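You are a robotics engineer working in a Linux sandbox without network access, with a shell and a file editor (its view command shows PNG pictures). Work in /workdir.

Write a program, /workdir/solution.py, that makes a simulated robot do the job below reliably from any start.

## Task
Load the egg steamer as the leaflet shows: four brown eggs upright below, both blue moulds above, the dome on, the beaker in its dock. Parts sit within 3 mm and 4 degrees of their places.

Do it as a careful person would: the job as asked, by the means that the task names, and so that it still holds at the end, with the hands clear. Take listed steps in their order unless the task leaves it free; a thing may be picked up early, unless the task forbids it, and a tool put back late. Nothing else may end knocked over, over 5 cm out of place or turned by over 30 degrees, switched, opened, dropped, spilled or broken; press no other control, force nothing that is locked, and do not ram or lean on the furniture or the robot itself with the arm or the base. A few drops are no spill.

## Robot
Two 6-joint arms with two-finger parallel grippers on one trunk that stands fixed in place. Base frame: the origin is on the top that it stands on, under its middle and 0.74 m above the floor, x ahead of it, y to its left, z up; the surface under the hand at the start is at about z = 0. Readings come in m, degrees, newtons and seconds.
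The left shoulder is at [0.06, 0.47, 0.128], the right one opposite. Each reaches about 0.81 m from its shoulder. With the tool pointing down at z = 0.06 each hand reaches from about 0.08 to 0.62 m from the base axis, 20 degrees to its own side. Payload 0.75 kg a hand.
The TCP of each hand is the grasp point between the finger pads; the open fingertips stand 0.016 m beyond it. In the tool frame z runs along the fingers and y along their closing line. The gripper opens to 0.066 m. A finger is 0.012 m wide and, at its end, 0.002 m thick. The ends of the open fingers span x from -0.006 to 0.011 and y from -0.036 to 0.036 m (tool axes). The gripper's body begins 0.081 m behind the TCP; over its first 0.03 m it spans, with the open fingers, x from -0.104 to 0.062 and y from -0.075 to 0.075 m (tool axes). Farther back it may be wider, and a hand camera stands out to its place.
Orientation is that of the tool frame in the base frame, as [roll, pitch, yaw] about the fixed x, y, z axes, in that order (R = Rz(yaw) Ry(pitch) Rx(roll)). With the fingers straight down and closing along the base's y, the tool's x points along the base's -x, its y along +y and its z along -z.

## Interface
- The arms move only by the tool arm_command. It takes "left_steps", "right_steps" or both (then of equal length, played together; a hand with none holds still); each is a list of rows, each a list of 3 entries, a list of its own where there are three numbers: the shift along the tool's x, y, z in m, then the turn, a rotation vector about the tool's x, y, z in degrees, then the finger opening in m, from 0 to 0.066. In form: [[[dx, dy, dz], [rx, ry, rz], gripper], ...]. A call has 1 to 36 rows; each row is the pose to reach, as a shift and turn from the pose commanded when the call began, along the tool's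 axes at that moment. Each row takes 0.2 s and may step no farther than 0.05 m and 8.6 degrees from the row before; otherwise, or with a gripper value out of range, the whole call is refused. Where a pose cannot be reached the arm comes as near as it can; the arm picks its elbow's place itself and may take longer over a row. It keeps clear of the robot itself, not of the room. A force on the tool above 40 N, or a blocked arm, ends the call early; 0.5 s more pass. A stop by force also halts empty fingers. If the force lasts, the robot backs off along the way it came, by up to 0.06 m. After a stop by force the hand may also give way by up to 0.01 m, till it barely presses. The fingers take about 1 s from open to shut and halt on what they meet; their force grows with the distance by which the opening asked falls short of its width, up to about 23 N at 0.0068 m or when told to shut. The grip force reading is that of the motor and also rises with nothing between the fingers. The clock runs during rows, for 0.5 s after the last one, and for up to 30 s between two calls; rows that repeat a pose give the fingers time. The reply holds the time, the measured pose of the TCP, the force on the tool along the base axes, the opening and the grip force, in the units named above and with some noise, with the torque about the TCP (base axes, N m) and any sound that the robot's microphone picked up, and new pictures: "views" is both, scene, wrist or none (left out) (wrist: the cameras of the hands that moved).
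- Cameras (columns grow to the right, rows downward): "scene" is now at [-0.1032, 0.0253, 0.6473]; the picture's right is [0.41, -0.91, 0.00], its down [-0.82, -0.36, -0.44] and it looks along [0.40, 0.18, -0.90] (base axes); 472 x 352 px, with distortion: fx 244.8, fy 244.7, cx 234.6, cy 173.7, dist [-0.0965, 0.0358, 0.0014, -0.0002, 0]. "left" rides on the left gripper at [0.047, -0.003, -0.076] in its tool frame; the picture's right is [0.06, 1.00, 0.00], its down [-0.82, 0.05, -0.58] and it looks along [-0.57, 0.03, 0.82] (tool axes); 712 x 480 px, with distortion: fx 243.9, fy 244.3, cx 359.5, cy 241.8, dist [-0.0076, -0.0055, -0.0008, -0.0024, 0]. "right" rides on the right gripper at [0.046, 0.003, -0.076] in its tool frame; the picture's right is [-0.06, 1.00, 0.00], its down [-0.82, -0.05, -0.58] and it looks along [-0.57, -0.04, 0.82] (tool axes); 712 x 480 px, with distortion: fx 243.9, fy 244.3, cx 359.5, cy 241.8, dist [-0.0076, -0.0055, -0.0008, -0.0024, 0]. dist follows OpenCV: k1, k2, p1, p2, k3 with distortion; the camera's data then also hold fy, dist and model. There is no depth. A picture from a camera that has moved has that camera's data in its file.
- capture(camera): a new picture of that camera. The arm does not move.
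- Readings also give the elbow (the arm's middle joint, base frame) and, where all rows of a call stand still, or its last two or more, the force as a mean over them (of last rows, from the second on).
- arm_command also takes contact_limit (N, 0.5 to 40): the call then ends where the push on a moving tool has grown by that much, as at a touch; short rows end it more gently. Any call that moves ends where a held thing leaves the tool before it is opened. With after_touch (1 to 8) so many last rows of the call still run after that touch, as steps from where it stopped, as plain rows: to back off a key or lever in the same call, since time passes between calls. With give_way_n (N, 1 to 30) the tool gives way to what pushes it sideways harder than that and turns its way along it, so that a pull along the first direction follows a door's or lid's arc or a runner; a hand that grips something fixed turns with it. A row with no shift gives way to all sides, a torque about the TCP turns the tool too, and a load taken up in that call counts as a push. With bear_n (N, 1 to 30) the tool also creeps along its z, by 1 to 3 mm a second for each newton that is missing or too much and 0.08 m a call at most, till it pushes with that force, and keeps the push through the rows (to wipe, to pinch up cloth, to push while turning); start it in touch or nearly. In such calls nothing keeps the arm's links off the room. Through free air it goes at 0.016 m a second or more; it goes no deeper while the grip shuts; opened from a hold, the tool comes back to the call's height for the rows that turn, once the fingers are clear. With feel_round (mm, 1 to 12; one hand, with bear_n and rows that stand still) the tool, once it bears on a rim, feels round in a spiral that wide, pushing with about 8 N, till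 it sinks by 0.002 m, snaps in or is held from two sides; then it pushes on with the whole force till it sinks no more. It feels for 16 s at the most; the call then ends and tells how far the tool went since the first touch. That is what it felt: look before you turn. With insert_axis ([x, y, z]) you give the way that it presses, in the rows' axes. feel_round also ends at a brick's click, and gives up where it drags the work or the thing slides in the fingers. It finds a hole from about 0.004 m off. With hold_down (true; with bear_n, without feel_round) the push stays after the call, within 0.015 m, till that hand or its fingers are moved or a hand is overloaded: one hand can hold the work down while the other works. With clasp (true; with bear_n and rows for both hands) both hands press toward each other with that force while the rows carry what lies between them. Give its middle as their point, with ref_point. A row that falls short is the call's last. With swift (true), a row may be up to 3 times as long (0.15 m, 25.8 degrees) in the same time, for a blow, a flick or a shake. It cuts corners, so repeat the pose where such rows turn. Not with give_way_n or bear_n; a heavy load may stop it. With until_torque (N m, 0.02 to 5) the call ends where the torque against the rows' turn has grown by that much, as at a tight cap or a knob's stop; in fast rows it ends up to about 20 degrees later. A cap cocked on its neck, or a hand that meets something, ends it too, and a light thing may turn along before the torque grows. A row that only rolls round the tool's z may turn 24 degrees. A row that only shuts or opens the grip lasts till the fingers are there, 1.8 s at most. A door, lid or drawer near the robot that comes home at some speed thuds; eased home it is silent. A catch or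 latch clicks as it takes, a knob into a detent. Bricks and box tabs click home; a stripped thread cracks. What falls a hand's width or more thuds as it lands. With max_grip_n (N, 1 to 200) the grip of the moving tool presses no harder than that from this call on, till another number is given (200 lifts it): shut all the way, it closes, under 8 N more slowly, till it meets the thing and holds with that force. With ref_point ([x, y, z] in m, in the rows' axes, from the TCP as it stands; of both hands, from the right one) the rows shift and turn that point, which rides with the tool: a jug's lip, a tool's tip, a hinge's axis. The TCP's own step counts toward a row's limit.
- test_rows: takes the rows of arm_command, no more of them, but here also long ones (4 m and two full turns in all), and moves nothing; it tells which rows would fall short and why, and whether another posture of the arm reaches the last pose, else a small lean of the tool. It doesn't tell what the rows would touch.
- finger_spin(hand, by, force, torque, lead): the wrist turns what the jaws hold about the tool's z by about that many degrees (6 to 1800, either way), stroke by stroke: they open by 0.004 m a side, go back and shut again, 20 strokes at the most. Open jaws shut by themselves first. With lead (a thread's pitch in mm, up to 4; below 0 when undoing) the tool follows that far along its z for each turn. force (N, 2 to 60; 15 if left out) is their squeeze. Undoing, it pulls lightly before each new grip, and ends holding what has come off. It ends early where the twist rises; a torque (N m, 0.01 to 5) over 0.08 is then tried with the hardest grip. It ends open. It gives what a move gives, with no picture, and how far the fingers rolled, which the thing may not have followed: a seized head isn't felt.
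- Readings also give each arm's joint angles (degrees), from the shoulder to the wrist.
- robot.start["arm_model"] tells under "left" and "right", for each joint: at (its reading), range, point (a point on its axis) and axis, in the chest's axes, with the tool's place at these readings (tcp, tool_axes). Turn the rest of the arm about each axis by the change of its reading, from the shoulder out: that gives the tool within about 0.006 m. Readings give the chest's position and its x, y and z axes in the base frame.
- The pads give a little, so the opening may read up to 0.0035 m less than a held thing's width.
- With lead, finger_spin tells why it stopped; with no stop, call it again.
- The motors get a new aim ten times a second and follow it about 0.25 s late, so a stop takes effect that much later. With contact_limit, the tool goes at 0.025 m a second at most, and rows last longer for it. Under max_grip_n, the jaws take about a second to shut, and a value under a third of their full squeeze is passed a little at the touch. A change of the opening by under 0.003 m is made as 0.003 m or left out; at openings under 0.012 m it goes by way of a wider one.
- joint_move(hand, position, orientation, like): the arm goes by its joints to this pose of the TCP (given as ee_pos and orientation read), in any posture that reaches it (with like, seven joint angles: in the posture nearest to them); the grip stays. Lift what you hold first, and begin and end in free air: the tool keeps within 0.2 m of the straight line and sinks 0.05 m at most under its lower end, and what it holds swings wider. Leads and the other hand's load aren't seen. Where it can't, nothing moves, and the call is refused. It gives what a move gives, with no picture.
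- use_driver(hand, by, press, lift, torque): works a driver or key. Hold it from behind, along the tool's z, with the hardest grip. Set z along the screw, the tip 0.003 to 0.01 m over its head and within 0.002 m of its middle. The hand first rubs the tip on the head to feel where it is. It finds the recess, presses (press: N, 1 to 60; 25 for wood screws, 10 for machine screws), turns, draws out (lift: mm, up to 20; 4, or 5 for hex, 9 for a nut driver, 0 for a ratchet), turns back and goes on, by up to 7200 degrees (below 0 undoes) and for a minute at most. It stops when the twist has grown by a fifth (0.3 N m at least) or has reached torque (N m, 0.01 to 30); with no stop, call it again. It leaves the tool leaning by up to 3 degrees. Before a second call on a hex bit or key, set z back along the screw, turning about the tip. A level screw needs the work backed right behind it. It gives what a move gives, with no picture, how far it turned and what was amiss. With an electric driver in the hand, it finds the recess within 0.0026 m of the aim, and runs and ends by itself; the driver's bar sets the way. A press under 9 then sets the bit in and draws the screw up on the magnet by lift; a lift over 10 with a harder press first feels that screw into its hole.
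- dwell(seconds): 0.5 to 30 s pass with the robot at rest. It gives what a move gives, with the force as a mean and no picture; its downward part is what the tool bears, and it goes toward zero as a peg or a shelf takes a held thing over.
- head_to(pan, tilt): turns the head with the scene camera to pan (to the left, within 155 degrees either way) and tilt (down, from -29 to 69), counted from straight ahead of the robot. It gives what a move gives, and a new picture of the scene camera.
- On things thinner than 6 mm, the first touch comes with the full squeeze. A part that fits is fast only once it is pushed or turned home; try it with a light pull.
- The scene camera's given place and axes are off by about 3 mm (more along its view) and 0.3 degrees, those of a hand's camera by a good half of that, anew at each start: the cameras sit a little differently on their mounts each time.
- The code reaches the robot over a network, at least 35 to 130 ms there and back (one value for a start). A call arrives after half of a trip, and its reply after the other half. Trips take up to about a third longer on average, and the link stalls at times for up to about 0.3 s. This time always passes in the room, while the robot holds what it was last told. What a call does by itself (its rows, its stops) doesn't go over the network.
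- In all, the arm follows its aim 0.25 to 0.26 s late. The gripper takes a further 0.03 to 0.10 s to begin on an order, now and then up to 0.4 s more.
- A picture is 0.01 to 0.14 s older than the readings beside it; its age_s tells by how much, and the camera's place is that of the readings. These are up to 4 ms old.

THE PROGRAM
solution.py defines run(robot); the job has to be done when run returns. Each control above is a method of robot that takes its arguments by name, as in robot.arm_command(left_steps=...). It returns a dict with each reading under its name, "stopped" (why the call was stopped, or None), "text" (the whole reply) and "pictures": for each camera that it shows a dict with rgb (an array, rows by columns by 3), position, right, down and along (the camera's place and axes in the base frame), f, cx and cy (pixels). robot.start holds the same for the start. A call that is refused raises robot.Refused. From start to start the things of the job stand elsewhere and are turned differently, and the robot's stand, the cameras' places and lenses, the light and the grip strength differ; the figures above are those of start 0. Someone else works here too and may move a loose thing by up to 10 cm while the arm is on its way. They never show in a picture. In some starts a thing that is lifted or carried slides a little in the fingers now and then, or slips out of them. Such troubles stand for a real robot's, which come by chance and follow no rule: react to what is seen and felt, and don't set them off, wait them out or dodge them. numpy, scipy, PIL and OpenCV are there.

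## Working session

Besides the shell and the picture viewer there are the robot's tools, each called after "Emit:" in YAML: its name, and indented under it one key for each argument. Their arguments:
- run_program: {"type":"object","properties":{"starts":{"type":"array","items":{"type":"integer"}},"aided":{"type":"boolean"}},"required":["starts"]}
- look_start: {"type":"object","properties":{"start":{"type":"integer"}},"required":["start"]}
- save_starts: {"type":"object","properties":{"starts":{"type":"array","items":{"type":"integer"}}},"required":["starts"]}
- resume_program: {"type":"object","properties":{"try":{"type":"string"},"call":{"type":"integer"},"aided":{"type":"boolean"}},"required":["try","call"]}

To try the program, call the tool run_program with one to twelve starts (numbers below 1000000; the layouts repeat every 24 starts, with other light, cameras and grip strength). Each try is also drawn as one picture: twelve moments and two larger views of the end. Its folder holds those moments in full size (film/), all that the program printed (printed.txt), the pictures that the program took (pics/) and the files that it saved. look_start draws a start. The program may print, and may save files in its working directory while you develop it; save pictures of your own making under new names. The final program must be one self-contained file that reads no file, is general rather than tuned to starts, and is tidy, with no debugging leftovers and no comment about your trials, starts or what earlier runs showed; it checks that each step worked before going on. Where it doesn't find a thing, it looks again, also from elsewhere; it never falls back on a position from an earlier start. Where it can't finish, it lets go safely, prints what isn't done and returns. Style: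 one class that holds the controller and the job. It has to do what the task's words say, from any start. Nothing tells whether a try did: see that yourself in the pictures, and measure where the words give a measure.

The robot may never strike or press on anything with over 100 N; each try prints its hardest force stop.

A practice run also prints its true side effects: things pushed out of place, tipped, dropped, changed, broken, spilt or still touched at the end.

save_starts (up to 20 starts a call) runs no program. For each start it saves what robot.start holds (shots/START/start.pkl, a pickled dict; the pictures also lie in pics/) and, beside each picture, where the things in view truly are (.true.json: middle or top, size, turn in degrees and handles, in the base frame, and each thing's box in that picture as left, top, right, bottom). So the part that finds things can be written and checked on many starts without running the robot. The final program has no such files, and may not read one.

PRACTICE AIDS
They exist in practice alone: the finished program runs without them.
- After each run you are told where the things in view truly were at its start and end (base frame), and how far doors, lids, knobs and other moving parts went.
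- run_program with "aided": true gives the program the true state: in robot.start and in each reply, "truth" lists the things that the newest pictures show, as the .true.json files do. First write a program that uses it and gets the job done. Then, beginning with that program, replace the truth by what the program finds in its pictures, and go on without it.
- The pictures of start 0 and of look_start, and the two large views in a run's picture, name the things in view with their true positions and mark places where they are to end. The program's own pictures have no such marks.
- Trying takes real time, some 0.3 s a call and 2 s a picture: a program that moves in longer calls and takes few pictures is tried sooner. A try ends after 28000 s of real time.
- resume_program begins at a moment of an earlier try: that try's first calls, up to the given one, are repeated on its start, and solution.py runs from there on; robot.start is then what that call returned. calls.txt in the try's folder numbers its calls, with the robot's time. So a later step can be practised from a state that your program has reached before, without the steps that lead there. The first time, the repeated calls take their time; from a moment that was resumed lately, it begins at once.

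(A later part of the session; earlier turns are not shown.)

```bash
cd /workdir; cat dev/src/p4_job.py
```

```text
# ---------------------------------------------------------------------------- the job's figures

# Errors of an arm: joint offsets, sag for each N m, the camera's mount; then their deviations.
OFFSET, SAG, MOUNT, ARM_ERRORS = slice(0, 6), slice(6, 12), slice(12, 18), 18
ARM_DOUBT = np.r_[np.array([1.2, 1.2, 1.2, 2, 2, 2, 0.01, 0.1, 0.15, 0.6, 0.6, 0.6]) * DEG,
                  np.full(3, 1.3 * MM), np.full(3, 0.2 * DEG)]
SCENE = slice(2 * ARM_ERRORS, 2 * ARM_ERRORS + 6)
SCENE_DOUBT = np.r_[3 * MM, 3 * MM, 5 * MM, np.full(3, 0.35 * DEG)]

# How far the joints' aims lead their readings: for each N m of weight, for friction, and for friction with each N m.
LAG = np.array([[0, 0.1, 0.1, 0.3, 0.3, 0.3],
                [0.16, 0.28, 0.18, 0.17, 0.19, 0.13],
                [0, 0.04, 0.04, 0.04, 0.04, 0]]) * DEG
LAG_DOUBT = np.r_[np.zeros(6), 0.35 * LAG.ravel()]

ROW_SHIFT, GENTLE_SHIFT, ROW_TURN = 0.035, 0.022, 7 * DEG
WIDE_OPEN, LEAST_OPEN, FULL_GRIP = 0.066, 0.0122, 200
GOOD_MATCH, POOR_MATCH = 0.6, 0.4
LANDMARKS = ("base", "rack", "tier", "holder")
NOWHERE = frame((9, 9, 0))
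ROUNDS = 22
RELAY_EFFORT, LYING_EFFORT, NARROW_EFFORT, REGRASP_EFFORT, DROP_EFFORT = 4.5, 12.0, 2.0, 1.8, 0.05 / MM
# A thing that leans more than this has toppled. It may also be taken at these angles to its axis.
TOPPLED, TOPPLED_PITCHES = 30 * DEG, np.outer((1, -1), np.arange(40, 101, 10)).ravel() * DEG
EGG_ROLLS = np.array([90, 15, -15, 75, -75, 30, -30, 60, -60, 45, -45]) * DEG
TOUCH, TOUCH_FORCE = 2.2 * MM, 3.0
WALL_GAP, SAFE_FALL = 0.018, 0.048
SLIDE, DIP, DIP_TILT, MOST_SWING = 3.5 * MM, 4 * MM, 5 * DEG, 15 * DEG
ASIDE = np.array([(0, 0), (0, 0), (1, 1), (-1, -1), (1, -1), (-1, 1)]) * 1.2 * MM

# What is looked for, in this order: how many there are, and the least score that counts as a find.
SOUGHT = {"leaflet": (1, 0.25), "base": (1, 0.3), "holder": (1, 0.25), "rack": (1, 0.27), "dome": (1, 0.42),
          "tier": (1, 0.3), "pan": (1, 0.36), "egg": (4, 0.33), "mould": (2, 0.35), "beaker": (1, 0.2)}
# Where a hand looks from: how far ahead, and how far aside as a share of the way to its shoulder.
LOOKOUTS = (0.3, 0.6), (0.17, 0.35), (0.15, 1.1), (0.42, 0.9)


def on_table(pose):
    return bool(pose[Z, 3] < 5 * MM)


def is_delicate(thing):
    """Whether there is a thing, and one that may topple or break in a fall."""
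    return bool(thing and thing.model.toppled)


def is_unsure(thing):
    """Whether it is an egg that didn't stand when it was taken. A picture hardly shows how it leans in the fingers."""
    return bool(thing.model.nod) and not on_table(thing.taken_from)


def among(thing, things):
    return any(thing is other for other in things)


def middle_of(thing):
    return (thing.pose @ thing.model.middle)[:3, 3]


def about_middle(thing, pose, covariance):
    """The doubt of a thing at this pose, from one given along the base's axes at its middle."""
    return seen_from(inverse(frame((pose @ thing.model.middle)[:3, 3])) @ pose, covariance)


def in_grip(thing, pose, deviations):
    """The doubt of a held thing at this pose, from deviations along and about the tool's axes at the pads."""
    pads = frame((0, 0, GRIPS[thing.kind].depth))
    return seen_from(inverse(pads) @ pose, np.diag((np.repeat([MM, DEG], 3) * deviations) ** 2))


def slanted(thing, angle):
    """A held thing's pose, swung about its middle toward the line of the fingers."""
    pivot, axis = frame(middle_of(thing)), unit(np.cross(thing.pose[:3, Z], (0, 0, -1)))
    return pivot @ pose_of(np.r_[0, 0, 0, angle * axis]) @ inverse(pivot) @ thing.pose


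def goal_at(pose, seat=None, drop=0.0, slant=0.0):
    """Where a part is let go. Each new grasp takes about 50 degrees off a slant."""
    effort = DROP_EFFORT * drop + slant + REGRASP_EFFORT * np.ceil(slant / (50 * DEG))
    return Record(pose=raised(pose, drop), seat=seat, drop=drop, slant=slant, effort=effort)


def lying_at(thing, spot):
    """The goal at which a thing lies on its side at this spot."""
    lying, middle = thing.model.toppled[0], thing.model.middle
    return Record(pose=raised(spot, (lying @ middle - middle)[Z, 3]), slant=lean(lying), effort=0.0)


def release_of(thing, goal):
    """The opening that the fingers need room for at a goal."""
    return GRIPS[thing.kind].opening if goal.slant else GRIPS[thing.kind].release


def easiest(ways):
    return min(ways, key=lambda way: way.effort)


def grip(height, depth, width, slack, force, pitches, tilt=1.5, press=2.5, sway=2.0, tipping=0.0):
    """How a part is held: at what height, how far beyond the TCP, its width there, the slack of the open fingers,
    the squeeze (N) and the hand's pitches; how far it may lean in its seat, how far it is pressed beyond it,
    how far it tends to sway in the fingers, and what share of their push tips it on the table."""
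    opening, narrow = np.clip((width + slack / np.array([1, 2.2])) * MM, LEAST_OPEN, WIDE_OPEN).tolist()
    return Record(point=np.array([0, 0, height * MM]), depth=depth * MM, width=width * MM, force=force,
                  opening=opening, narrow=narrow, release=(width + slack / 3) * MM, pitches=np.array(pitches) * DEG,
                  press=press * MM, sway=sway, tipping=tipping,
                  limits=np.array([3.2 * MM, 2.8 * MM, tilt * DEG, 3.5 * DEG]))


GRIPS = {
    "pan": grip(15, 11.5, 2.7, 10, FULL_GRIP, (0,), tilt=2.5),
    "rack": grip(43, 5, 16, 20, FULL_GRIP, (0, 10, 20, 30, -10, -20)),
    "egg": grip(30, 9, 43, 19, 13, (0, 12, 24, 36, -12, -24), tilt=3.3, press=1, sway=0.5, tipping=0.7),
    "tier": grip(78, 4, 13, 20, FULL_GRIP, (0, 10, 20, 30, 40, -10)),
    "mould": grip(27, 6, 48, 17, 6, (0, 12, 24, 36, -12, -24), tilt=2.8),
    "dome": grip(59, 7, 28, 20, FULL_GRIP, (0, 10, 20, 30, -10, -20)),
    "beaker": grip(54, 9, 35.5, 20, 8, (0, 10, 20, 30, 40, 50, -10, -20, -30, -40), tilt=4),
}


def step(kind, host, places, height, entry, over=0, drops=(0,), slants=()):
    """A part goes to one of these places on its host, which guides it from the entry's height on.

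    If it goes over other parts, it is clear of them from the second height on.
    Where the hand has no room to follow it all the way down, it slides the last bit, one of the drops, by itself.
    A part that has toppled may first be rested there at one of the slants, and then be taken anew.
    """
    return Record(kind=kind, host=host, seats=frame([(x * MM, y * MM, height * MM) for x, y in places]),
                  entry=entry * MM, over=over * MM, drops=np.array(drops) * MM, slants=np.array(slants) * DEG)


STEPS = [step("pan", "base", [(0, 0)], 28.3, 22, drops=[15]), step("rack", "base", [(0, 0)], 50.4, 10),
         step("egg", "rack", RACK_HOLES, -12.3, 8, slants=[30, 45, 60, 75]),
         step("tier", "base", [(0, 0)], 54.4, 7, over=46), step("mould", "tier", TIER_RINGS, 55.8, 5, slants=[30]),
         step("dome", "tier", [(0, 0)], 55.8, 7, over=36),
         step("beaker", "base", [DOCK], 8, 20, drops=[0, 6, 12])]
# What a part may knock if it falls on the steamer or doesn't go in.
AT_RISK = {"egg": "egg", "tier": "egg", "mould": "mould", "dome": "mould"}


# ---------------------------------------------------------------------------- controller and job

class SteamerLoader:
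    """A step that goes wrong raises RuntimeError; the job then looks round and tries it afresh."""

    def __init__(self, robot):
        self.robot = robot
        self.errors = np.zeros(SCENE.stop)
        self.doubt = np.diag(np.r_[ARM_DOUBT, ARM_DOUBT, SCENE_DOUBT] ** 2)
        self.things = []
        self.overview, self.broken = None, False
        self.tries, self.random = 0, np.random.default_rng(0)
        self.arms = [self.new_arm(name, index) for index, name in enumerate(("left", "right"))]
        self.note(robot.start)
        for arm in self.arms:
            self.forget_aim(arm)
            arm.mount = inverse(arm.read_pose) @ camera_as_read(robot.start["pictures"][arm.name])
        for kind, (count, _) in SOUGHT.items():
            for _ in range(count):
                self.add_thing(kind)
        self.base = next(thing for thing in self.things if thing.kind == "base")
        self.table_edge = self.arms[0].links.shoulder[Y] + TURRET[0, 2]

    def new_arm(self, name, index):
        links = links_of(self.robot.start["arm_model"][name], np.array(self.robot.start["chest position"]))
        return Record(name=name, links=links, slot=slice(index * ARM_ERRORS, (index + 1) * ARM_ERRORS), joints=None,
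                      held=None, calibrated=False, opening=WIDE_OPEN, squeeze=FULL_GRIP,
                      lag=LAG, lag_doubt=np.diag(LAG_DOUBT ** 2),
                      rest=frame(links.shoulder * [0, 1, 0] + (0.25, 0, 0.27)) @ pointing(0))

    # ------------------------------------------------------------------------ what is known

    def note(self, reply):
        """Take in the readings of a reply. The farther a joint turns, the less its old offset holds."""
        for arm in self.arms:
            if arm.name + "_ee_pos" in reply:
                rotation = Rotation.from_euler("xyz", reply[arm.name + "_orientation"], degrees=True).as_matrix()
                arm.read_pose = frame(reply[arm.name + "_ee_pos"], rotation)
                arm.gap, arm.force = reply[arm.name + "_finger_gap"], reply[arm.name + "_force"]
                joints = joints_for(arm.links, arm.read_pose)
                if arm.joints is not None:
                    index = np.arange(6) + arm.slot.start
                    self.doubt[index, index] += (0.1 * DEG) ** 2 * abs(joints - arm.joints)
                arm.joints = joints
            if is_delicate(arm.held) and "crash" in str(reply.get("heard")):
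                self.broken = True

    def load(self, arm):
        return arm.held.model.mass if arm.held else 0.0

    def tool_pose(self, arm, joints=None, errors=None):
        """Where the tool truly is at these readings."""
        joints = arm.joints if joints is None else joints
        errors = (self.errors if errors is None else errors)[..., arm.slot]
        torques = weight_torques(arm.links, joints, self.load(arm))
        return chain(arm.links, joints + errors[..., OFFSET] + errors[..., SAG] * torques).tool

    def readings_for(self, arm, poses):
        """The joint readings at which the tool truly has these poses."""
        aims = poses
        for _ in range(3):
            aims = aims @ inverse(self.tool_pose(arm, joints_for(arm.links, aims))) @ poses
        return joints_for(arm.links, aims)

    def camera_pose(self, view, errors=None):
        errors = self.errors if errors is None else errors
        if view.arm is None:
            return view.as_read @ pose_of(errors[..., SCENE])
        mount = view.arm.mount @ pose_of(errors[..., view.arm.slot][..., MOUNT])
        return self.tool_pose(view.arm, view.joints, errors) @ mount

    def place_of(self, thing, errors=None):
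        return self.tool_pose(thing.holder, errors=errors) @ thing.pose if thing.holder else thing.pose

    def of_kind(self, kind):
        return [thing for thing in self.things if thing.kind == kind and not thing.lost]

    def add_thing(self, kind):
        slot = slice(len(self.doubt), len(self.doubt) + 6)
        self.doubt = np.pad(self.doubt, (0, 6))
        self.things.append(Record(kind=kind, model=SHAPES[kind], slot=slot, pose=NOWHERE, holder=None, seat=None,
                                  lost=True, fresh=True, votes=0, doubtful=False, sought=False, misfits=0, misses=[],
                                  taken_from=NOWHERE))

    def riders(self, thing):
        """The parts that go along when this thing is moved."""
        return [other for other in self.things if thing is self.base and other.seat is not None]

    def lose(self, thing):
        """A seated part counts as lost together with the base, and is found again with it."""
        thing = thing if thing.seat is None else self.base
        for other in [thing] + self.riders(thing):
            other.lost, other.sought = True, False

    def assume(self, thing, pose, doubt):
        """Forget what was known of a thing's pose and begin again from this one."""
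        thing.pose, thing.lost = pose, False
        self.doubt[thing.slot] = self.doubt[:, thing.slot] = 0
        self.doubt[thing.slot, thing.slot] = doubt

    def find_at(self, thing, pose):
        """Begin with a rough pose of a thing, which a close look has yet to confirm."""
        thing.pose, thing.fresh, thing.votes = pose, True, 0
        self.assume(thing, pose, self.slack_of(thing) / 2)
        for rider in self.riders(thing):
            self.assume(rider, pose @ rider.on_base, spread(5, 6, 1, 0.5))

    # ------------------------------------------------------------------------ looking

    def look(self, arm=None):
        """A new view from a hand's camera or the scene camera, with the robot's own bodies masked."""
        name = arm.name if arm else "scene"
        picture = self.robot.capture(camera=name)["pictures"][name]
        view = view_of(picture)
        view.arm, view.as_read = arm, camera_as_read(picture)
        if arm:
            view.joints = arm.joints = joints_for(arm.links, view.as_read @ inverse(arm.mount))
        into_camera = inverse(self.camera_pose(view))
        for other in self.arms:
            bodies = [moved(self.tool_pose(other), points) for points in hand_bodies(other.gap)]
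            if other is arm:
                bodies = bodies[:2]
            else:
                limbs = chain(other.links, other.joints)
                cube = grid((-0.03, 0.03), (-0.03, 0.03), (-0.03, 0.03))
                bodies += [np.vstack([limbs.elbow + cube, end + cube]) for end in (limbs.wrist, other.links.shoulder)]
            mask_bodies(view, [moved(into_camera, points) for points in bodies], 7 if arm else 2)
        return view

    def blockers(self, thing, pose, eye):
        """The other things that may stand between an eye and a thing at this pose."""
        found = []
        for other in self.things:
            if other is not thing and not other.lost:
                place = self.place_of(other)
                sight, offset = eye - pose[:3, 3], place[:3, 3] - pose[:3, 3]
                aside = length(offset - np.clip(offset @ sight / (sight @ sight), 0, 1) * sight)
                if aside < thing.model.radius + other.model.radius + other.model.height:
                    found.append((inverse(place) @ pose, other.model.blocks))
        return found + [(inverse(rider.pose) @ thing.pose, rider.model.blocks)
                        for rider in self.riders(thing) if rider.lost]

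    def relation(self, view, thing):
        """A thing's pose in the camera's frame, and how it changes with all that the filter keeps."""
        errors = self.errors + NUDGE * np.vstack([np.zeros(len(self.errors)), np.eye(len(self.errors))])
        poses = inverse(self.camera_pose(view, errors)) @ self.place_of(thing, errors)
        slopes = np.zeros((6, len(self.doubt)))
< truncated lines 287-573 >
...ncatenate([moved(poses, points), forearm, crook], 1)
        extra = np.r_[extra, np.full(9, 0.04), 0.025, 0.025]
        obstacles = [(np.eye(4), MAST)] + [(frame(other.links.shoulder * [1, 1, 0]), TURRET) for other in self.arms]
        obstacles += [(thing.pose, thing.model.blocks) for thing in self.things
                      if not thing.lost and not thing.holder and not among(thing, apart)]
        room = np.minimum(np.minimum(points[..., Z], self.table_edge + WALL_GAP - points[..., Y]), 0.03 + extra)
        for pose, blocks in obstacles:
            local = moved(inverse(pose), points)
            low = np.c_[blocks[:, :2] - blocks[:, 2:4], blocks[:, 5]].min(0)
            high = np.c_[blocks[:, :2] + blocks[:, 2:4], blocks[:, 6]].max(0)
            near = length(local - np.clip(local, low, high)) < room
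            room[near] = np.minimum(room[near], distance_from(blocks, local[near]))
        return (room - extra).min(-1)

    def whim(self, count=None):
        """Chance costs that grow with the failed tries, so that a choice that failed isn't made over and over."""
        return 0.3 * max(self.tries - 1, 0) * self.random.random(count)

    def effort(self, arm, poses, gap, apart=(), rise=0.03):
        """How awkward it is to come down to each of these tool poses and work there; infinite if it can't be done."""
        flat = poses.reshape(-1, 4, 4)
        efforts = np.full(len(flat), np.inf)
        able = self.reachable(arm, flat) & self.reachable(arm, raised(flat, rise)) & (flat[:, Z, Z] < -0.45)
        if able.any():
            tools = flat[able]
            room = np.minimum(*(self.clearance(arm, raised(tools, height), gap, apart) for height in (0, rise)))
            joints = joints_for(arm.links, tools)
            span = length(chain(arm.links, joints).wrist - arm.links.shoulder)
            efforts[able] = (np.where(room > 1.5 * MM, 2 * np.maximum(1 - room / 0.012, 0) ** 2, np.inf)
                             + np.maximum(span - 0.54, 0) / 0.04 + np.maximum(30 * DEG - joints[:, 4], 0) / (15 * DEG)
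                             + 0.15 * joints[:, 5] ** 2 + 0.5 * joints[:, 3] ** 2 + 1.25 * (np.pi - lean(tools)) ** 2
                             + self.whim(len(joints)))
        return efforts.reshape(poses.shape[:-2])

    def fall_risk(self, arm, poses):
        """What it would cost if a delicate part slipped from the fingers at each of these tool poses."""
        if not is_delicate(arm.held):
            return np.zeros(len(poses))
        spots = (poses @ arm.held.pose @ arm.held.model.middle)[:, :3, 3]
        floor = np.zeros(len(spots))
        for thing in self.things:
            if not thing.lost and not thing.holder:
                under = block_distances(thing.model.blocks, moved(inverse(thing.pose), spots)[:, None]) < 0
                floor = np.maximum(floor, (under * (thing.pose[Z, 3] + thing.model.blocks[:, 6])).max(-1))
        return np.clip((spots[:, Z] - arm.held.model.height / 2 - floor - SAFE_FALL) / 0.02, 0, 1)

    def paths(self, arm, start, goal):
        """Ways from one tool pose to another: up, across and down, the lowest and most direct first."""
        swing = heading(goal @ inverse(start))
        extras, bulges = (0, 0.02, 0.04, 0.07, 0.11, 0.16), (0, 0.04, -0.04, 0.09, -0.09, 0.16, -0.16)
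        options = itertools.product(extras, bulges, (True, False))
        for extra, bulge, level in sorted(options, key=lambda option: option[0] + 0.7 * abs(option[1])):
            heights = extra + (np.full(2, max(start[Z, 3], goal[Z, 3])) if level else np.r_[start[Z, 3], goal[Z, 3]])
            up, down = (upward(end, height - end[Z, 3]) for end, height in zip((start, goal), heights))
            for turn in (swing, swing - np.sign(swing) * 2 * np.pi)[:1 + (abs(swing) > 45 * DEG)]:
                yield self.feasible(arm, np.concatenate([up, arc(up[-1], down[-1], turn, (bulge, bulge)), down[::-1]]))

    def low_paths(self, arm, start, goal, spare):
        """Ways for a delicate part that rise only where they have no room to spare, the least risky first."""
        turn = heading(goal @ inverse(start))
        roll = np.diff(joints_for(arm.links, arc(start, goal, turn, (0, 0)))[:, 5])
        turn -= np.sign(turn) * 2 * np.pi * (abs(roll).max() > np.pi)
        run, ways = length((goal - start)[:2, 3]), []
        shares = (0, 0.3, -0.3, 0.65, -0.65) if run > 0.08 else (0,)
        for bulges in grid(shares, shares) * min(run, 0.3):
            across = self.feasible(arm, arc(start, goal, turn, bulges))
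            across[:, Z, 3] = min(start[Z, 3], goal[Z, 3]) + 0.01 * (run > 0.08)
            across[[0, -1], Z, 3] = start[Z, 3], goal[Z, 3]
            tight = np.ones(len(across), bool)
            while tight.any() and across[:, Z, 3].max() < max(start[Z, 3], goal[Z, 3]) + 0.06:
                tight[tight] = spare(across[tight])[1] < MM
                across[tight, Z, 3] += 0.008
            if not tight.any():
                apart = length(across[:, None, :2, 3] - across[:, :2, 3])
                across[:, Z, 3] = (across[:, Z, 3] - 1.5 * apart).max(1)
                up, down = (upward(end, top - end[Z, 3]) for end, top in zip((start, goal), across[[0, -1], Z, 3]))
                path = self.feasible(arm, np.concatenate([up, across, down[::-1]]))
                ways.append((length(np.diff(path[:, :3, 3], axis=0)) @ (1 + 8 * self.fall_risk(arm, path[1:])), path))
        return [path for _, path in sorted(ways, key=lambda way: way[0])]

    def detours(self, arm, start, goal):
        """Ways that run straight in the joints' angles, through a posture picked by chance."""
        for scatter in np.linspace(0, 25 * DEG, 150):
            up, down = (self.feasible(arm, upward(end, self.random.uniform(0, 0.08))) for end in (start, goal))
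            first, last = joints_for(arm.links, np.stack([up[-1], down[-1]]))
            via = self.random.normal(first + self.random.random(6) * (last - first), scatter)
            legs = [np.linspace(here, there, 2 + int(length(there - here) / (3 * DEG)))
                    for here, there in ((first, via), (via, last))]
            yield np.concatenate([up, chain(arm.links, np.vstack(legs)).tool, down[::-1]])

    def route(self, arm, goal):
        """A path to the goal with room all the way, or else the best one that is nowhere tighter than at its ends."""
        start = self.tool_pose(arm)
        gap = max(arm.gap, arm.opening)
        ends = self.clearance(arm, np.stack([start, goal]), gap, cargo=True)

        def spare(poses):
            """The room at these poses, and how much more that is than is wanted there."""
            room = self.clearance(arm, poses, gap, cargo=True)
            from_ends = length(poses[:, None, :3, 3] - [start[:3, 3], goal[:3, 3]])
            return room, room - np.minimum((ends - 2 * MM + 0.25 * np.maximum(from_ends - 0.02, 0)).min(1), 0.02)

        def roomiest(paths):
            best = -0.02, None
            for path in paths:
                for stride in (6, 1):
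                    room, surplus = np.min(spare(path[::stride]), 1)
                    if surplus <= best[0] or room < min(ends.min() - 3 * MM, 5 * MM):
                        break
                else:
                    best = surplus, path
                    if surplus > 0:
                        break
            return best[1]

        all_known = not any(thing.lost and thing.kind != "leaflet" for thing in self.things)
        low = self.low_paths(arm, start, goal, spare) if is_delicate(arm.held) and all_known else []
        for paths in (itertools.chain(low, self.paths(arm, start, goal)), self.detours(arm, start, goal)):
            found = roomiest(path for path in paths if within_limits(arm.links, path))
            if found is not None:
                return found
        raise RuntimeError(f"no clear way for the {arm.name} hand")

    # ------------------------------------------------------------------------ moving

    def lag_terms(self, arm, joints, side):
        """What the joints' lag grows with. Side is the way that each joint last turned, or 0."""
        torques = weight_torques(arm.links, joints, self.load(arm))
        return np.stack([-torques, side, side * abs(torques)])

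    def forget_aim(self, arm):
        """The commanded pose isn't read, so it is guessed at the start and after a stop."""
        arm.aim = chain(arm.links, arm.joints + (arm.lag * self.lag_terms(arm, arm.joints, np.zeros(6))).sum(0)).tool
        arm.lag_doubt[:6, :6] += seen_from(inverse(arm.aim), spread(4, 0.7))

    def learn_lag(self, arm, side):
        """Correct the commanded pose and the lag by how far the joints that turned ended behind their aims."""
        aims = joints_for(arm.links, NUDGES @ arm.aim)
        response = (aims[1:] - aims[0]).T / NUDGE
        terms = self.lag_terms(arm, arm.joints, side)
        scatter = seen_from(inverse(arm.aim), spread(0.6, 0.15))
        arm.lag_doubt[:6, :6] += 0.05 * scatter
        slopes = np.hstack([-response, *map(np.diag, terms)])
        noise = response @ scatter @ response.T + np.diag(np.where(side, 0.08 * DEG, 0.6 * DEG) ** 2)
        surprise = aims[0] - arm.joints - (arm.lag * terms).sum(0)
        if abs(surprise).max() > 10 * DEG:
            self.forget_aim(arm)
            raise RuntimeError(f"the {arm.name} arm fell short of its aim")
        strain = surprise @ np.linalg.solve(slopes @ arm.lag_doubt @ slopes.T + noise, surprise)
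        arm.lag_doubt[:6, :6] += 0.5 * max(strain - 15, 0) * scatter
        gain = np.linalg.solve(slopes @ arm.lag_doubt @ slopes.T + noise, slopes @ arm.lag_doubt).T
        change = gain @ surprise
        arm.aim, arm.lag = pose_of(change[:6]) @ arm.aim, arm.lag + change[6:].reshape(LAG.shape)
        arm.lag_doubt -= gain @ slopes @ arm.lag_doubt
        arm.lag_doubt[:6, :6] += 0.3 * np.outer(change[:6], change[:6])

    def command(self, arm, aims):
        """Send these commanded tool poses as rows, in calls that each turn the tool by less than half a turn."""
        while aims:
            twists = twist_of(inverse(arm.aim) @ aims[:36])
            rows = [[twist[:3].tolist(), (twist[3:] / DEG).tolist(), arm.opening]
                    for twist in itertools.takewhile(lambda twist: length(twist[3:]) < 170 * DEG, twists)]
            reply = self.robot.arm_command(**{arm.name + "_steps": rows}, views="none", max_grip_n=arm.squeeze)
            self.note(reply)
            arm.aim, aims = aims[len(rows) - 1], aims[len(rows):]
            if reply["stopped"]:
                self.forget_aim(arm)
                raise RuntimeError(f"the {arm.name} arm was stopped: {reply['stopped']}")

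    def follow(self, arm, path, pace=ROW_SHIFT, free=True):
        """Lead the tool along true poses, aiming ahead of the joints by their lag. In free air, learn that lag."""
        if not within_limits(arm.links, np.array([self.tool_pose(arm), *path])):
            raise RuntimeError(f"a joint of the {arm.name} arm would run into its limit")
        joints = np.vstack([arm.joints, self.readings_for(arm, np.array(path))])
        tools = chain(arm.links, joints).tool
        steps = twist_of(inverse(tools[:-1]) @ tools[1:])
        run = np.r_[0, np.cumsum(np.maximum(length(steps[:, :3]) / pace, length(steps[:, 3:]) / ROW_TURN) + 1e-6)]
        shares = np.linspace(0, 1, 2 + int(1.4 * run[-1]))[1:]
        shares -= 0.4 * np.sin(2 * np.pi * shares) / (2 * np.pi)
        aims, reached, turned, side = [arm.aim], arm.joints, arm.joints, np.zeros(6)
        for here in np.stack([np.interp(shares * run[-1], run, column) for column in joints.T], -1):
            turning = abs(here - reached) > 0.06 * DEG
            turned = np.where(turning & (side * (here - reached) < 0), reached, turned)
            side, reached = np.where(turning, np.sign(here - reached), side), np.where(turning, here, reached)
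            aim = chain(arm.links, here + (arm.lag * self.lag_terms(arm, here, side)).sum(0)).tool
            twist = twist_of(inverse(aims[-1]) @ aim)
            count = 1 + int(max(length(twist[:3]) / 0.048, length(twist[3:]) / (8.3 * DEG)))
            aims += list(aims[-1] @ pose_of(np.arange(1, count + 1)[:, None] / count * twist))
        self.command(arm, aims[1:] + aims[-1:])
        if free:
            least = (1.2 if np.max(pace) >= GENTLE_SHIFT else 0.2) * DEG
            self.learn_lag(arm, side * (side * (arm.joints - turned) > least))

    def travel(self, arm, goal):
        """Go along a route. The arm trails its aim and cuts corners, so it slows down well before room gets tight."""
        path = self.route(arm, goal)
        room = self.clearance(arm, path, max(arm.gap, arm.opening), cargo=True)
        paces = (np.maximum(1.2 * room, 0.007) + 0.2 * length(path[:, None, :3, 3] - path[:, :3, 3])).min(1)
        self.follow(arm, path, np.minimum(paces, GENTLE_SHIFT if is_delicate(arm.held) else ROW_SHIFT))

    def glide(self, arm, goal, pace=0.012, free=True):
        """Go straight to a pose near by."""
        start = self.tool_pose(arm)
        twist = twist_of(inverse(start) @ goal)
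        if length(twist[:3]) > 0.07 or length(twist[3:]) > 25 * DEG:
            raise RuntimeError(f"the {arm.name} hand is too far from its goal")
        shares = np.linspace(0, 1, 2 + int(length(twist[:3]) / 0.01))[1:, None]
        self.follow(arm, start @ pose_of(shares * twist), pace, free)

    def settle(self, arm, goal, tolerance, point=np.eye(4)):
        """Go to a pose near by, and correct till a point that rides with the tool is within the tolerance sideways."""
        for _ in range(3):
            self.glide(arm, goal)
            miss = twist_of(inverse(goal @ point) @ self.tool_pose(arm) @ point)
            shift = (goal @ point)[:3, :3] @ miss[:3]
            if length(shift[:2]) < tolerance and abs(shift[Z]) < 2 * tolerance and length(miss[3:]) < tolerance / 0.07:
                return

    def touch_down(self, arm, goal):
        """Lower the tool to the goal in short stages, but stop at a touch. Tells how far above the goal it ended."""
        while True:
            left = max(self.tool_pose(arm)[Z, 3] - goal[Z, 3] - 5.5 * MM, 0.0)
            left *= left > 1.5 * MM
            self.glide(arm, raised(goal, left), 0.004, free=False)
            short = self.tool_pose(arm)[Z, 3] - goal[Z, 3]
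            if not left or short - left > TOUCH * (1 if arm.force[Z] > TOUCH_FORCE else 2.3):
                return short

    def rise(self, arm, height):
        """Go straight up, as far as the arm reaches."""
        self.follow(arm, self.feasible(arm, upward(self.tool_pose(arm), height)), 0.015)

    def set_fingers(self, arm, opening, squeeze=FULL_GRIP):
        arm.opening, arm.squeeze = float(min(opening, WIDE_OPEN)), squeeze
        self.command(arm, [arm.aim] * 3)

    def park(self, arm):
        if length(self.tool_pose(arm)[:3, 3] - arm.rest[:3, 3]) > 0.05:
            self.travel(arm, arm.rest)
```

```bash
cd /workdir; sed -n 286,575p dev/src/p4_job.py
```

```text
        slopes = np.zeros((6, len(self.doubt)))
        slopes[:, :len(self.errors)] = twist_of(inverse(poses[0]) @ poses[1:]).T / NUDGE
        slopes[:, thing.slot] = np.eye(6)
        return poses[0], slopes

    def fit(self, view, thing, slack=0.0, hints=()):
        """Fit a thing to a view, allowing for the filter's doubt and this much more."""
        guess, slopes = self.relation(view, thing)
        camera, place = self.camera_pose(view), self.place_of(thing)
        doubt = slopes @ self.doubt @ slopes.T + fit_bias(view, thing.model, guess) + slack
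        sway = np.sqrt(np.trace(doubt[:3, :3]) + np.trace(doubt[3:, 3:]) * thing.model.radius ** 2)
        wide = sway * view.focal[0] / length(guess[:3, 3]) > 2.5
        fit = best_fit(view, thing.model, guess, doubt, self.blockers(thing, place, camera[:3, 3]), wide, hints)
        if fit:
            fit.slack = slack
        return fit

    def absorb(self, view, thing, fit):
        """Update the filter with a fit."""
        self.doubt[thing.slot, thing.slot] += fit.slack
        noise = np.eye(len(fit.pulls)) + fit.slopes @ fit_bias(view, thing.model, fit.pose) @ fit.slopes.T
        errors, poses = self.errors, [other.pose for other in self.things]
        change = np.zeros(len(self.doubt))
        for _ in range(2):
            guess, slopes = self.relation(view, thing)
            slopes = fit.slopes @ slopes
            surprise = fit.pulls - fit.slopes @ twist_of(inverse(fit.pose) @ guess) + slopes @ change
            gain = np.linalg.solve(slopes @ self.doubt @ slopes.T + noise, slopes @ self.doubt).T
            change = gain @ surprise
            self.errors = errors + change[:len(errors)]
            for other, pose in zip(self.things, poses):
                other.pose = pose @ pose_of(change[other.slot])
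        kept = np.eye(len(self.doubt)) - gain @ slopes
        self.doubt = kept @ self.doubt @ kept.T + gain @ noise @ gain.T

    def measure(self, view, thing, slack=None, least=POOR_MATCH):
        """True if the thing shows where it was expected or within the slack, False if not, None if it is hidden."""
        fit = self.fit(view, thing)
        if fit is None or fit.count < 20:
            return None
        if slack is not None and (fit.match < GOOD_MATCH or fit.strain > 12):
            wider = self.fit(view, thing, slack)
            if (wider and wider.count >= (40 if thing.model.period else 20) and wider.strain < 18
                    and wider.match - fit.match > 0.08 + 0.008 * (wider.strain - fit.strain)):
                fit = wider
        if fit.match < least or fit.strain > 60:
            return False
        if fit.strain > 0.25 * fit.count and not np.any(fit.slack):
            return None
        self.absorb(view, thing, fit)
        return True

    def settle_turn(self, view, thing):
        """From afar a thing's quarter turns look alike. Views from close by vote on them with the edges that match.

        Each turn is also fitted from where the best one was found. Only its dock tells the base's ends apart,
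        so that needs a clearer vote.
        """
        pose, hints = thing.pose, []
        quarters = spin(np.arange(0, max(thing.model.period - DEG, DEG), np.pi / 2))
        votes = np.full(len(quarters), -np.inf)
        for index in 2 * list(range(len(quarters))):
            thing.pose = pose @ quarters[index]
            fit = self.fit(view, thing, self.slack_of(thing), [hint @ quarters[index] for hint in hints])
            vote = fit.count * (fit.match - POOR_MATCH) if fit else 0.0
            if fit and vote > votes.max():
                hints = [fit.pose @ inverse(quarters[index])]
            votes[index] = max(votes[index], vote)
        votes += thing.votes
        best = votes.argmax() if votes.max() > votes[0] + 4 else 0
        thing.pose, thing.votes = pose, np.roll(votes, -best)
        thing.fresh = np.sum(votes > votes.max() - (40 if thing is self.base else 12)) > 1
        if best:
            self.assume(thing, pose @ quarters[best], self.slack_of(thing) / 2)

    def settle_stance(self, view, thing):
        """If a thing that can topple doesn't look as thought, see whether it stands or lies otherwise."""
        fit = self.fit(view, thing, self.slack_of(thing))
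        if fit and fit.match < 0.7:
            options = self.stances(view, thing, self.footing(thing, middle_of(thing)), np.inf)
            match, pose = max(options, key=lambda option: option[0], default=(0, None))
            if match > fit.match + 0.12:
                self.assume(thing, pose, about_middle(thing, pose, spread(4, 8, 2, 4)))

    def slack_of(self, thing):
        """How a thing may have shifted since it was last seen: in the fingers, or on what it stands on."""
        if thing.holder:
            return in_grip(thing, thing.pose, (4, 1, 5, 3, 8, 3))
        if thing.seat is not None:
            return about_middle(thing, thing.pose, spread(3, 3, 0.3, 0.3))
        return about_middle(thing, thing.pose, spread(8, 8, 0.1, 0.1) if on_table(thing.pose) else spread(3, 5, 7, 7))

    def study(self, arm, *subjects, strict=False):
        """Look with a hand's camera and measure the large things near by, then the subjects. Tells how these did."""
        view = self.look(arm)
        eye = self.camera_pose(view)[:3, 3]
        for thing in self.things:
            if (thing.kind in LANDMARKS and not (thing.lost or thing.fresh or among(thing, subjects))
                    and length(self.place_of(thing)[:3, 3] - eye) < 0.35):
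                self.measure(view, thing)
        for thing in subjects:
            if thing.fresh:
                self.settle_turn(view, thing)
            if thing.model.toppled and not thing.holder:
                self.settle_stance(view, thing)
        return [self.measure(view, thing, self.slack_of(thing), self.strict_match(thing) if strict else POOR_MATCH)
                for thing in subjects]

    def strict_match(self, thing):
        """The match that a strict look asks for: less where parts cover each other, and after each miss."""
        if thing.seat is not None or self.riders(thing):
            return POOR_MATCH
        return max(POOR_MATCH, GOOD_MATCH - 0.06 * (len(thing.misses) + bool(thing.model.period)))

    def vacant(self, spots, thing, room=0.008):
        """Whether these spots on the table have so much room from all other things."""
        free = block_distances(MAST[:1], spots[:, None])[:, 0] > room - 0.008
        for other in self.things:
            if other is not thing and not other.lost and not other.holder:
                if (other.kind, thing.kind) != ("holder", "egg") or not thing.lost:
                    upright = frame(middle_of(other), about(Z, heading(other.pose)))
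                    free &= block_distances(other.model.blocks, moved(inverse(upright), spots)[:, None]).min(-1) > room
        return free

    def footing(self, thing, spot):
        """Where an upright thing's foot is at this spot: on the table or, for an egg, in the holder or the rack."""
        for kind, reach, height in (("holder", HOLDER[X], 3), ("rack", TRAY[X], STEPS[2].seats[0, Z, 3] / MM)):
            for host in self.of_kind(kind) * (thing.kind == "egg"):
                if abs(moved(inverse(host.pose), spot[None])[0, :2]).max() < reach * MM:
                    return frame((*spot[:2], host.pose[Z, 3] + height * MM))
        return frame((*spot[:2], 0))

    def stances(self, view, thing, foot, enough):
        """Matches and poses of a thing upright on this foot and, unless that matches well enough, lying there."""
        camera, lifted = self.camera_pose(view), foot[Z, 3] > MM
        upright = spread(5, 11 if thing.model.period else 0.3, *((0.5, 0.3) if on_table(foot) else (3, 4)))
        guesses = [(foot, upright)] + [(raised(foot @ pose, 0.01 * lifted), spread(5, 15, 1 + 3 * lifted, 5))
                                       for pose in thing.model.toppled if lifted or lean(pose) > 2 * TOPPLED]
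        for pose, doubt in guesses:
            fit = best_fit(view, thing.model, inverse(camera) @ pose, about_middle(thing, pose, doubt),
                           self.blockers(thing, pose, camera[:3, 3]), True)
            if fit and fit.count >= 20:
                match = fit.match if pose is foot else 0.9 * fit.match - 0.008 * max(fit.strain - 12, 0)
                yield match, camera @ fit.pose
                if pose is foot and fit.match > enough:
                    break

    def looks_of(self, thing, eye):
        """A thing's shape, with the colours that it and the parts in it show to an eye."""
        parts = [(np.eye(4), thing)] + [(rider.on_base, rider) for rider in self.riders(thing)]
        patches, eye = [], moved(inverse(thing.pose), eye[None])[0]
        for pose, part in parts:
            blockers = [(inverse(place), other.model.blocks) for place, other in parts if other is not part]
            for colour, points, weight in part.model.patches:
                shown = unblocked(moved(pose, points), eye, blockers)
                if shown.any() and (weight > 0 or part is thing):
                    patches.append((colour, moved(pose, points[shown]), weight * shown.mean()))
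        return Record(**{**vars(thing.model), "patches": patches})

    def candidates(self, view, thing):
        """Poses on the table or in its seat at which a view may show the thing, each with a score."""
        camera, enough = self.camera_pose(view), 0.7 if self.tries else 0.0
        spacing = 0.005 if thing.model.radius < 0.05 else 0.01
        spots = grid(np.arange(-0.04, 0.68, spacing), np.arange(-0.36, 0.78, spacing), [0])
        if thing.kind == "leaflet":
            spots = spots[(spots[:, X] > 0.4) & (spots[:, Y] > -0.1)]
        looks, spots = self.looks_of(thing, camera[:3, 3]), spots[self.vacant(spots, thing)]
        roughs = colour_candidates(view, camera, looks, spots, 3)
        near = spots[length((spots - thing.pose[:3, 3])[:, :2]) < 0.12]
        if len(near):
            roughs += [thing.pose] + colour_candidates(view, camera, looks, near, 1)
        for rough in roughs:
            foot = self.footing(thing, rough[:3, 3]) @ spin(heading(rough))
            for match, pose in self.stances(view, thing, foot, enough):
                spot = (pose @ thing.model.middle)[:3, 3]
                if self.vacant(spot[None], thing):
                    level = self.footing(thing, spot) @ spin(heading(pose))
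                    score = match * colour_scores(view, camera, looks, np.stack([pose, level])).max()
                    yield score, pose if lean(pose) > TOPPLED else level
        for task in self.steps_left()[:1]:
            for seat in self.free_seats(task, thing).values() if task.kind == thing.kind and not self.base.lost else ():
                for match, pose in self.stances(view, thing, seat, enough):
                    yield match * colour_scores(view, camera, looks, pose), pose

    def search(self, view, thing):
        """Look for a thing all over the table.

        Less is asked of a find near its last place, as parts may cover it, and after failed tries; more is asked
        where a close look has missed it, and of a thing that stood and now seems to lie.
        """
        def credit(pose):
            near, period = length((pose - thing.pose)[:2, 3]) < 0.12, thing.model.period
            turned = period and abs(wrapped(heading(pose) - heading(thing.pose), period)) > 30 * DEG
            misses = sum(length(pose[:3, 3] - missed) < 0.01 for missed in thing.misses)
            fallen = on_table(thing.pose) and lean(pose) > TOPPLED
            return (1 + near * (0.2 if turned else 0.4)) * 0.75 ** (misses + fallen)

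        finds = [(score * credit(pose), pose) for score, pose in self.candidates(view, thing)]
        score, pose = max(finds, key=lambda find: find[0], default=(0, None))
        if score > SOUGHT[thing.kind][1] * 0.88 ** min(self.tries, 5):
            self.find_at(thing, pose)

    def note_overview(self, view):
        """Keep the scene camera's view, and see how far the table goes on the left, where a wall stands."""
        camera, sides = self.camera_pose(view), np.arange(self.table_edge, 0.9, 0.005)
        pixels = project(view, moved(inverse(camera), grid(sides, np.arange(0, 0.7, 0.01), [0])[:, [1, 0, 2]]))
        plain = (colour_maps(view, camera)["table"][cells(view, pixels)] > 0.3) & in_sight(view, pixels)
        known = np.cumprod(plain.reshape(len(sides), -1).mean(1) > 0.25).sum()
        self.overview, self.table_edge = view, sides[max(known - 1, 0)]

    def review(self, view):
        """Check the loose things against a view, and search it for those that are lost."""
        if view.arm is None:
            self.note_overview(view)
        loose = [thing for thing in self.things if not thing.holder and thing.seat is None]
        for thing in loose:
            if not thing.lost and thing.kind != "leaflet" and self.measure(view, thing) is False:
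                self.lose(thing)
        for thing in loose:
            if thing.lost:
                self.search(view, thing)

    def look_round(self, needed):
        """Review the table; while something is missing, again with the arms aside and then through the hands' cameras.

        What was sought in vain like this is only sought again when its kind is needed.
        """
        def lookouts():
            yield None
            for arm in self.arms:
                self.park(arm)
            yield None
            for arm in self.arms:
                spots = [(x, share * arm.links.shoulder[Y]) for x, share in LOOKOUTS]
                arm.opening = arm.opening if arm.held else WIDE_OPEN
                for spot in [self.base.pose[:2, 3] + (0.02, 0)] * (not self.base.lost) + spots:
                    pose = frame((*spot, 0.24)) @ pointing(0)
                    if not arm.held and self.reachable(arm, pose) and self.attempt(self.travel, arm, pose):
                        yield arm
                self.park(arm)

        for arm in lookouts():
            self.review(self.look(arm))
            if not any(thing.lost and (thing.kind in needed or not thing.sought) for thing in self.things):
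                return
        for thing in self.things:
            thing.sought = thing.lost

    def bare_spots(self, thing):
        """Upright poses, well apart, at which the last overview shows room to set a thing down."""
        view, room = self.overview, thing.model.radius + 0.012
        camera = self.camera_pose(view)
        spots = grid(np.arange(0.06, 0.5, 0.01), np.arange(-0.15, 0.65, 0.01), [0])
        for other in self.arms:
            spots = spots[length(spots[:, :2] - other.links.shoulder[:2]) > 0.12 + room]
        spots = spots[self.vacant(spots, thing, room)]
        rings = np.vstack([ring(disc(radius / MM), 0) for radius in (room / 2, room)]) * MM
        pixels = project(view, moved(inverse(camera) @ frame(spots), rings))
        plain = (colour_maps(view, camera)["table"][cells(view, pixels)] > 0.3) | ~in_sight(view, pixels)
        spots = spots[plain.mean(-1) > 0.9]
        ranks = sum(self.vacant(spots, thing, room + more).astype(float) for more in (0.01, 0.02, 0.03))
        chosen = []
        while len(spots) and ranks.max() >= 0:
            chosen.append(spots[ranks.argmax()])
            ranks[length(spots - chosen[-1]) < 0.06] = -1
        return list(frame(np.reshape(chosen, (-1, 3)), about(Z, heading(self.place_of(thing)))))

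    # ------------------------------------------------------------------------ room to move

    def reachable(self, arm, poses):
        joints = joints_for(arm.links, poses)
        span = length(poses[..., :3, 3] - arm.links.hand * poses[..., :3, Z] - arm.links.shoulder)
        within = (joints > arm.links.limits[:, 0] + 7 * DEG) & (joints < arm.links.limits[:, 1] - 7 * DEG)
        return within.all(-1) & (span < REACH + MM) & (joints[..., 4] > 14 * DEG) & (abs(joints[..., 3]) < 100 * DEG)

    def feasible(self, arm, path):
        return within_reach(arm.links, path, self.table_edge - 0.042)

    def clearance(self, arm, poses, gap, apart=(), cargo=False):
        """The least room round the hand, the arm and, with cargo, the held thing at each of these tool poses."""
        points, extra = hand_points(gap)
        if cargo and arm.held:
            skin = moved(arm.held.pose, arm.held.model.skin)
            points, extra = np.vstack([points, skin]), np.r_[extra, np.zeros(len(skin))]
        limbs = chain(arm.links, joints_for(arm.links, poses))
        forearm = limbs.wrist[:, None] + np.linspace(0, 1, 9)[:, None] * (limbs.elbow - limbs.wrist)[:, None]
        crook = limbs.crook[:, None] + np.array([[-0.03], [0.03]]) * limbs.axes[1][:, None]
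        points = np.concatenate([moved(poses, points), forearm, crook], 1)
        extra = np.r_[extra, np.full(9, 0.04), 0.025, 0.025]
        obstacles = [(np.eye(4), MAST)] + [(frame(other.links.shoulder * [1, 1, 0]), TURRET) for other in self.arms]
```

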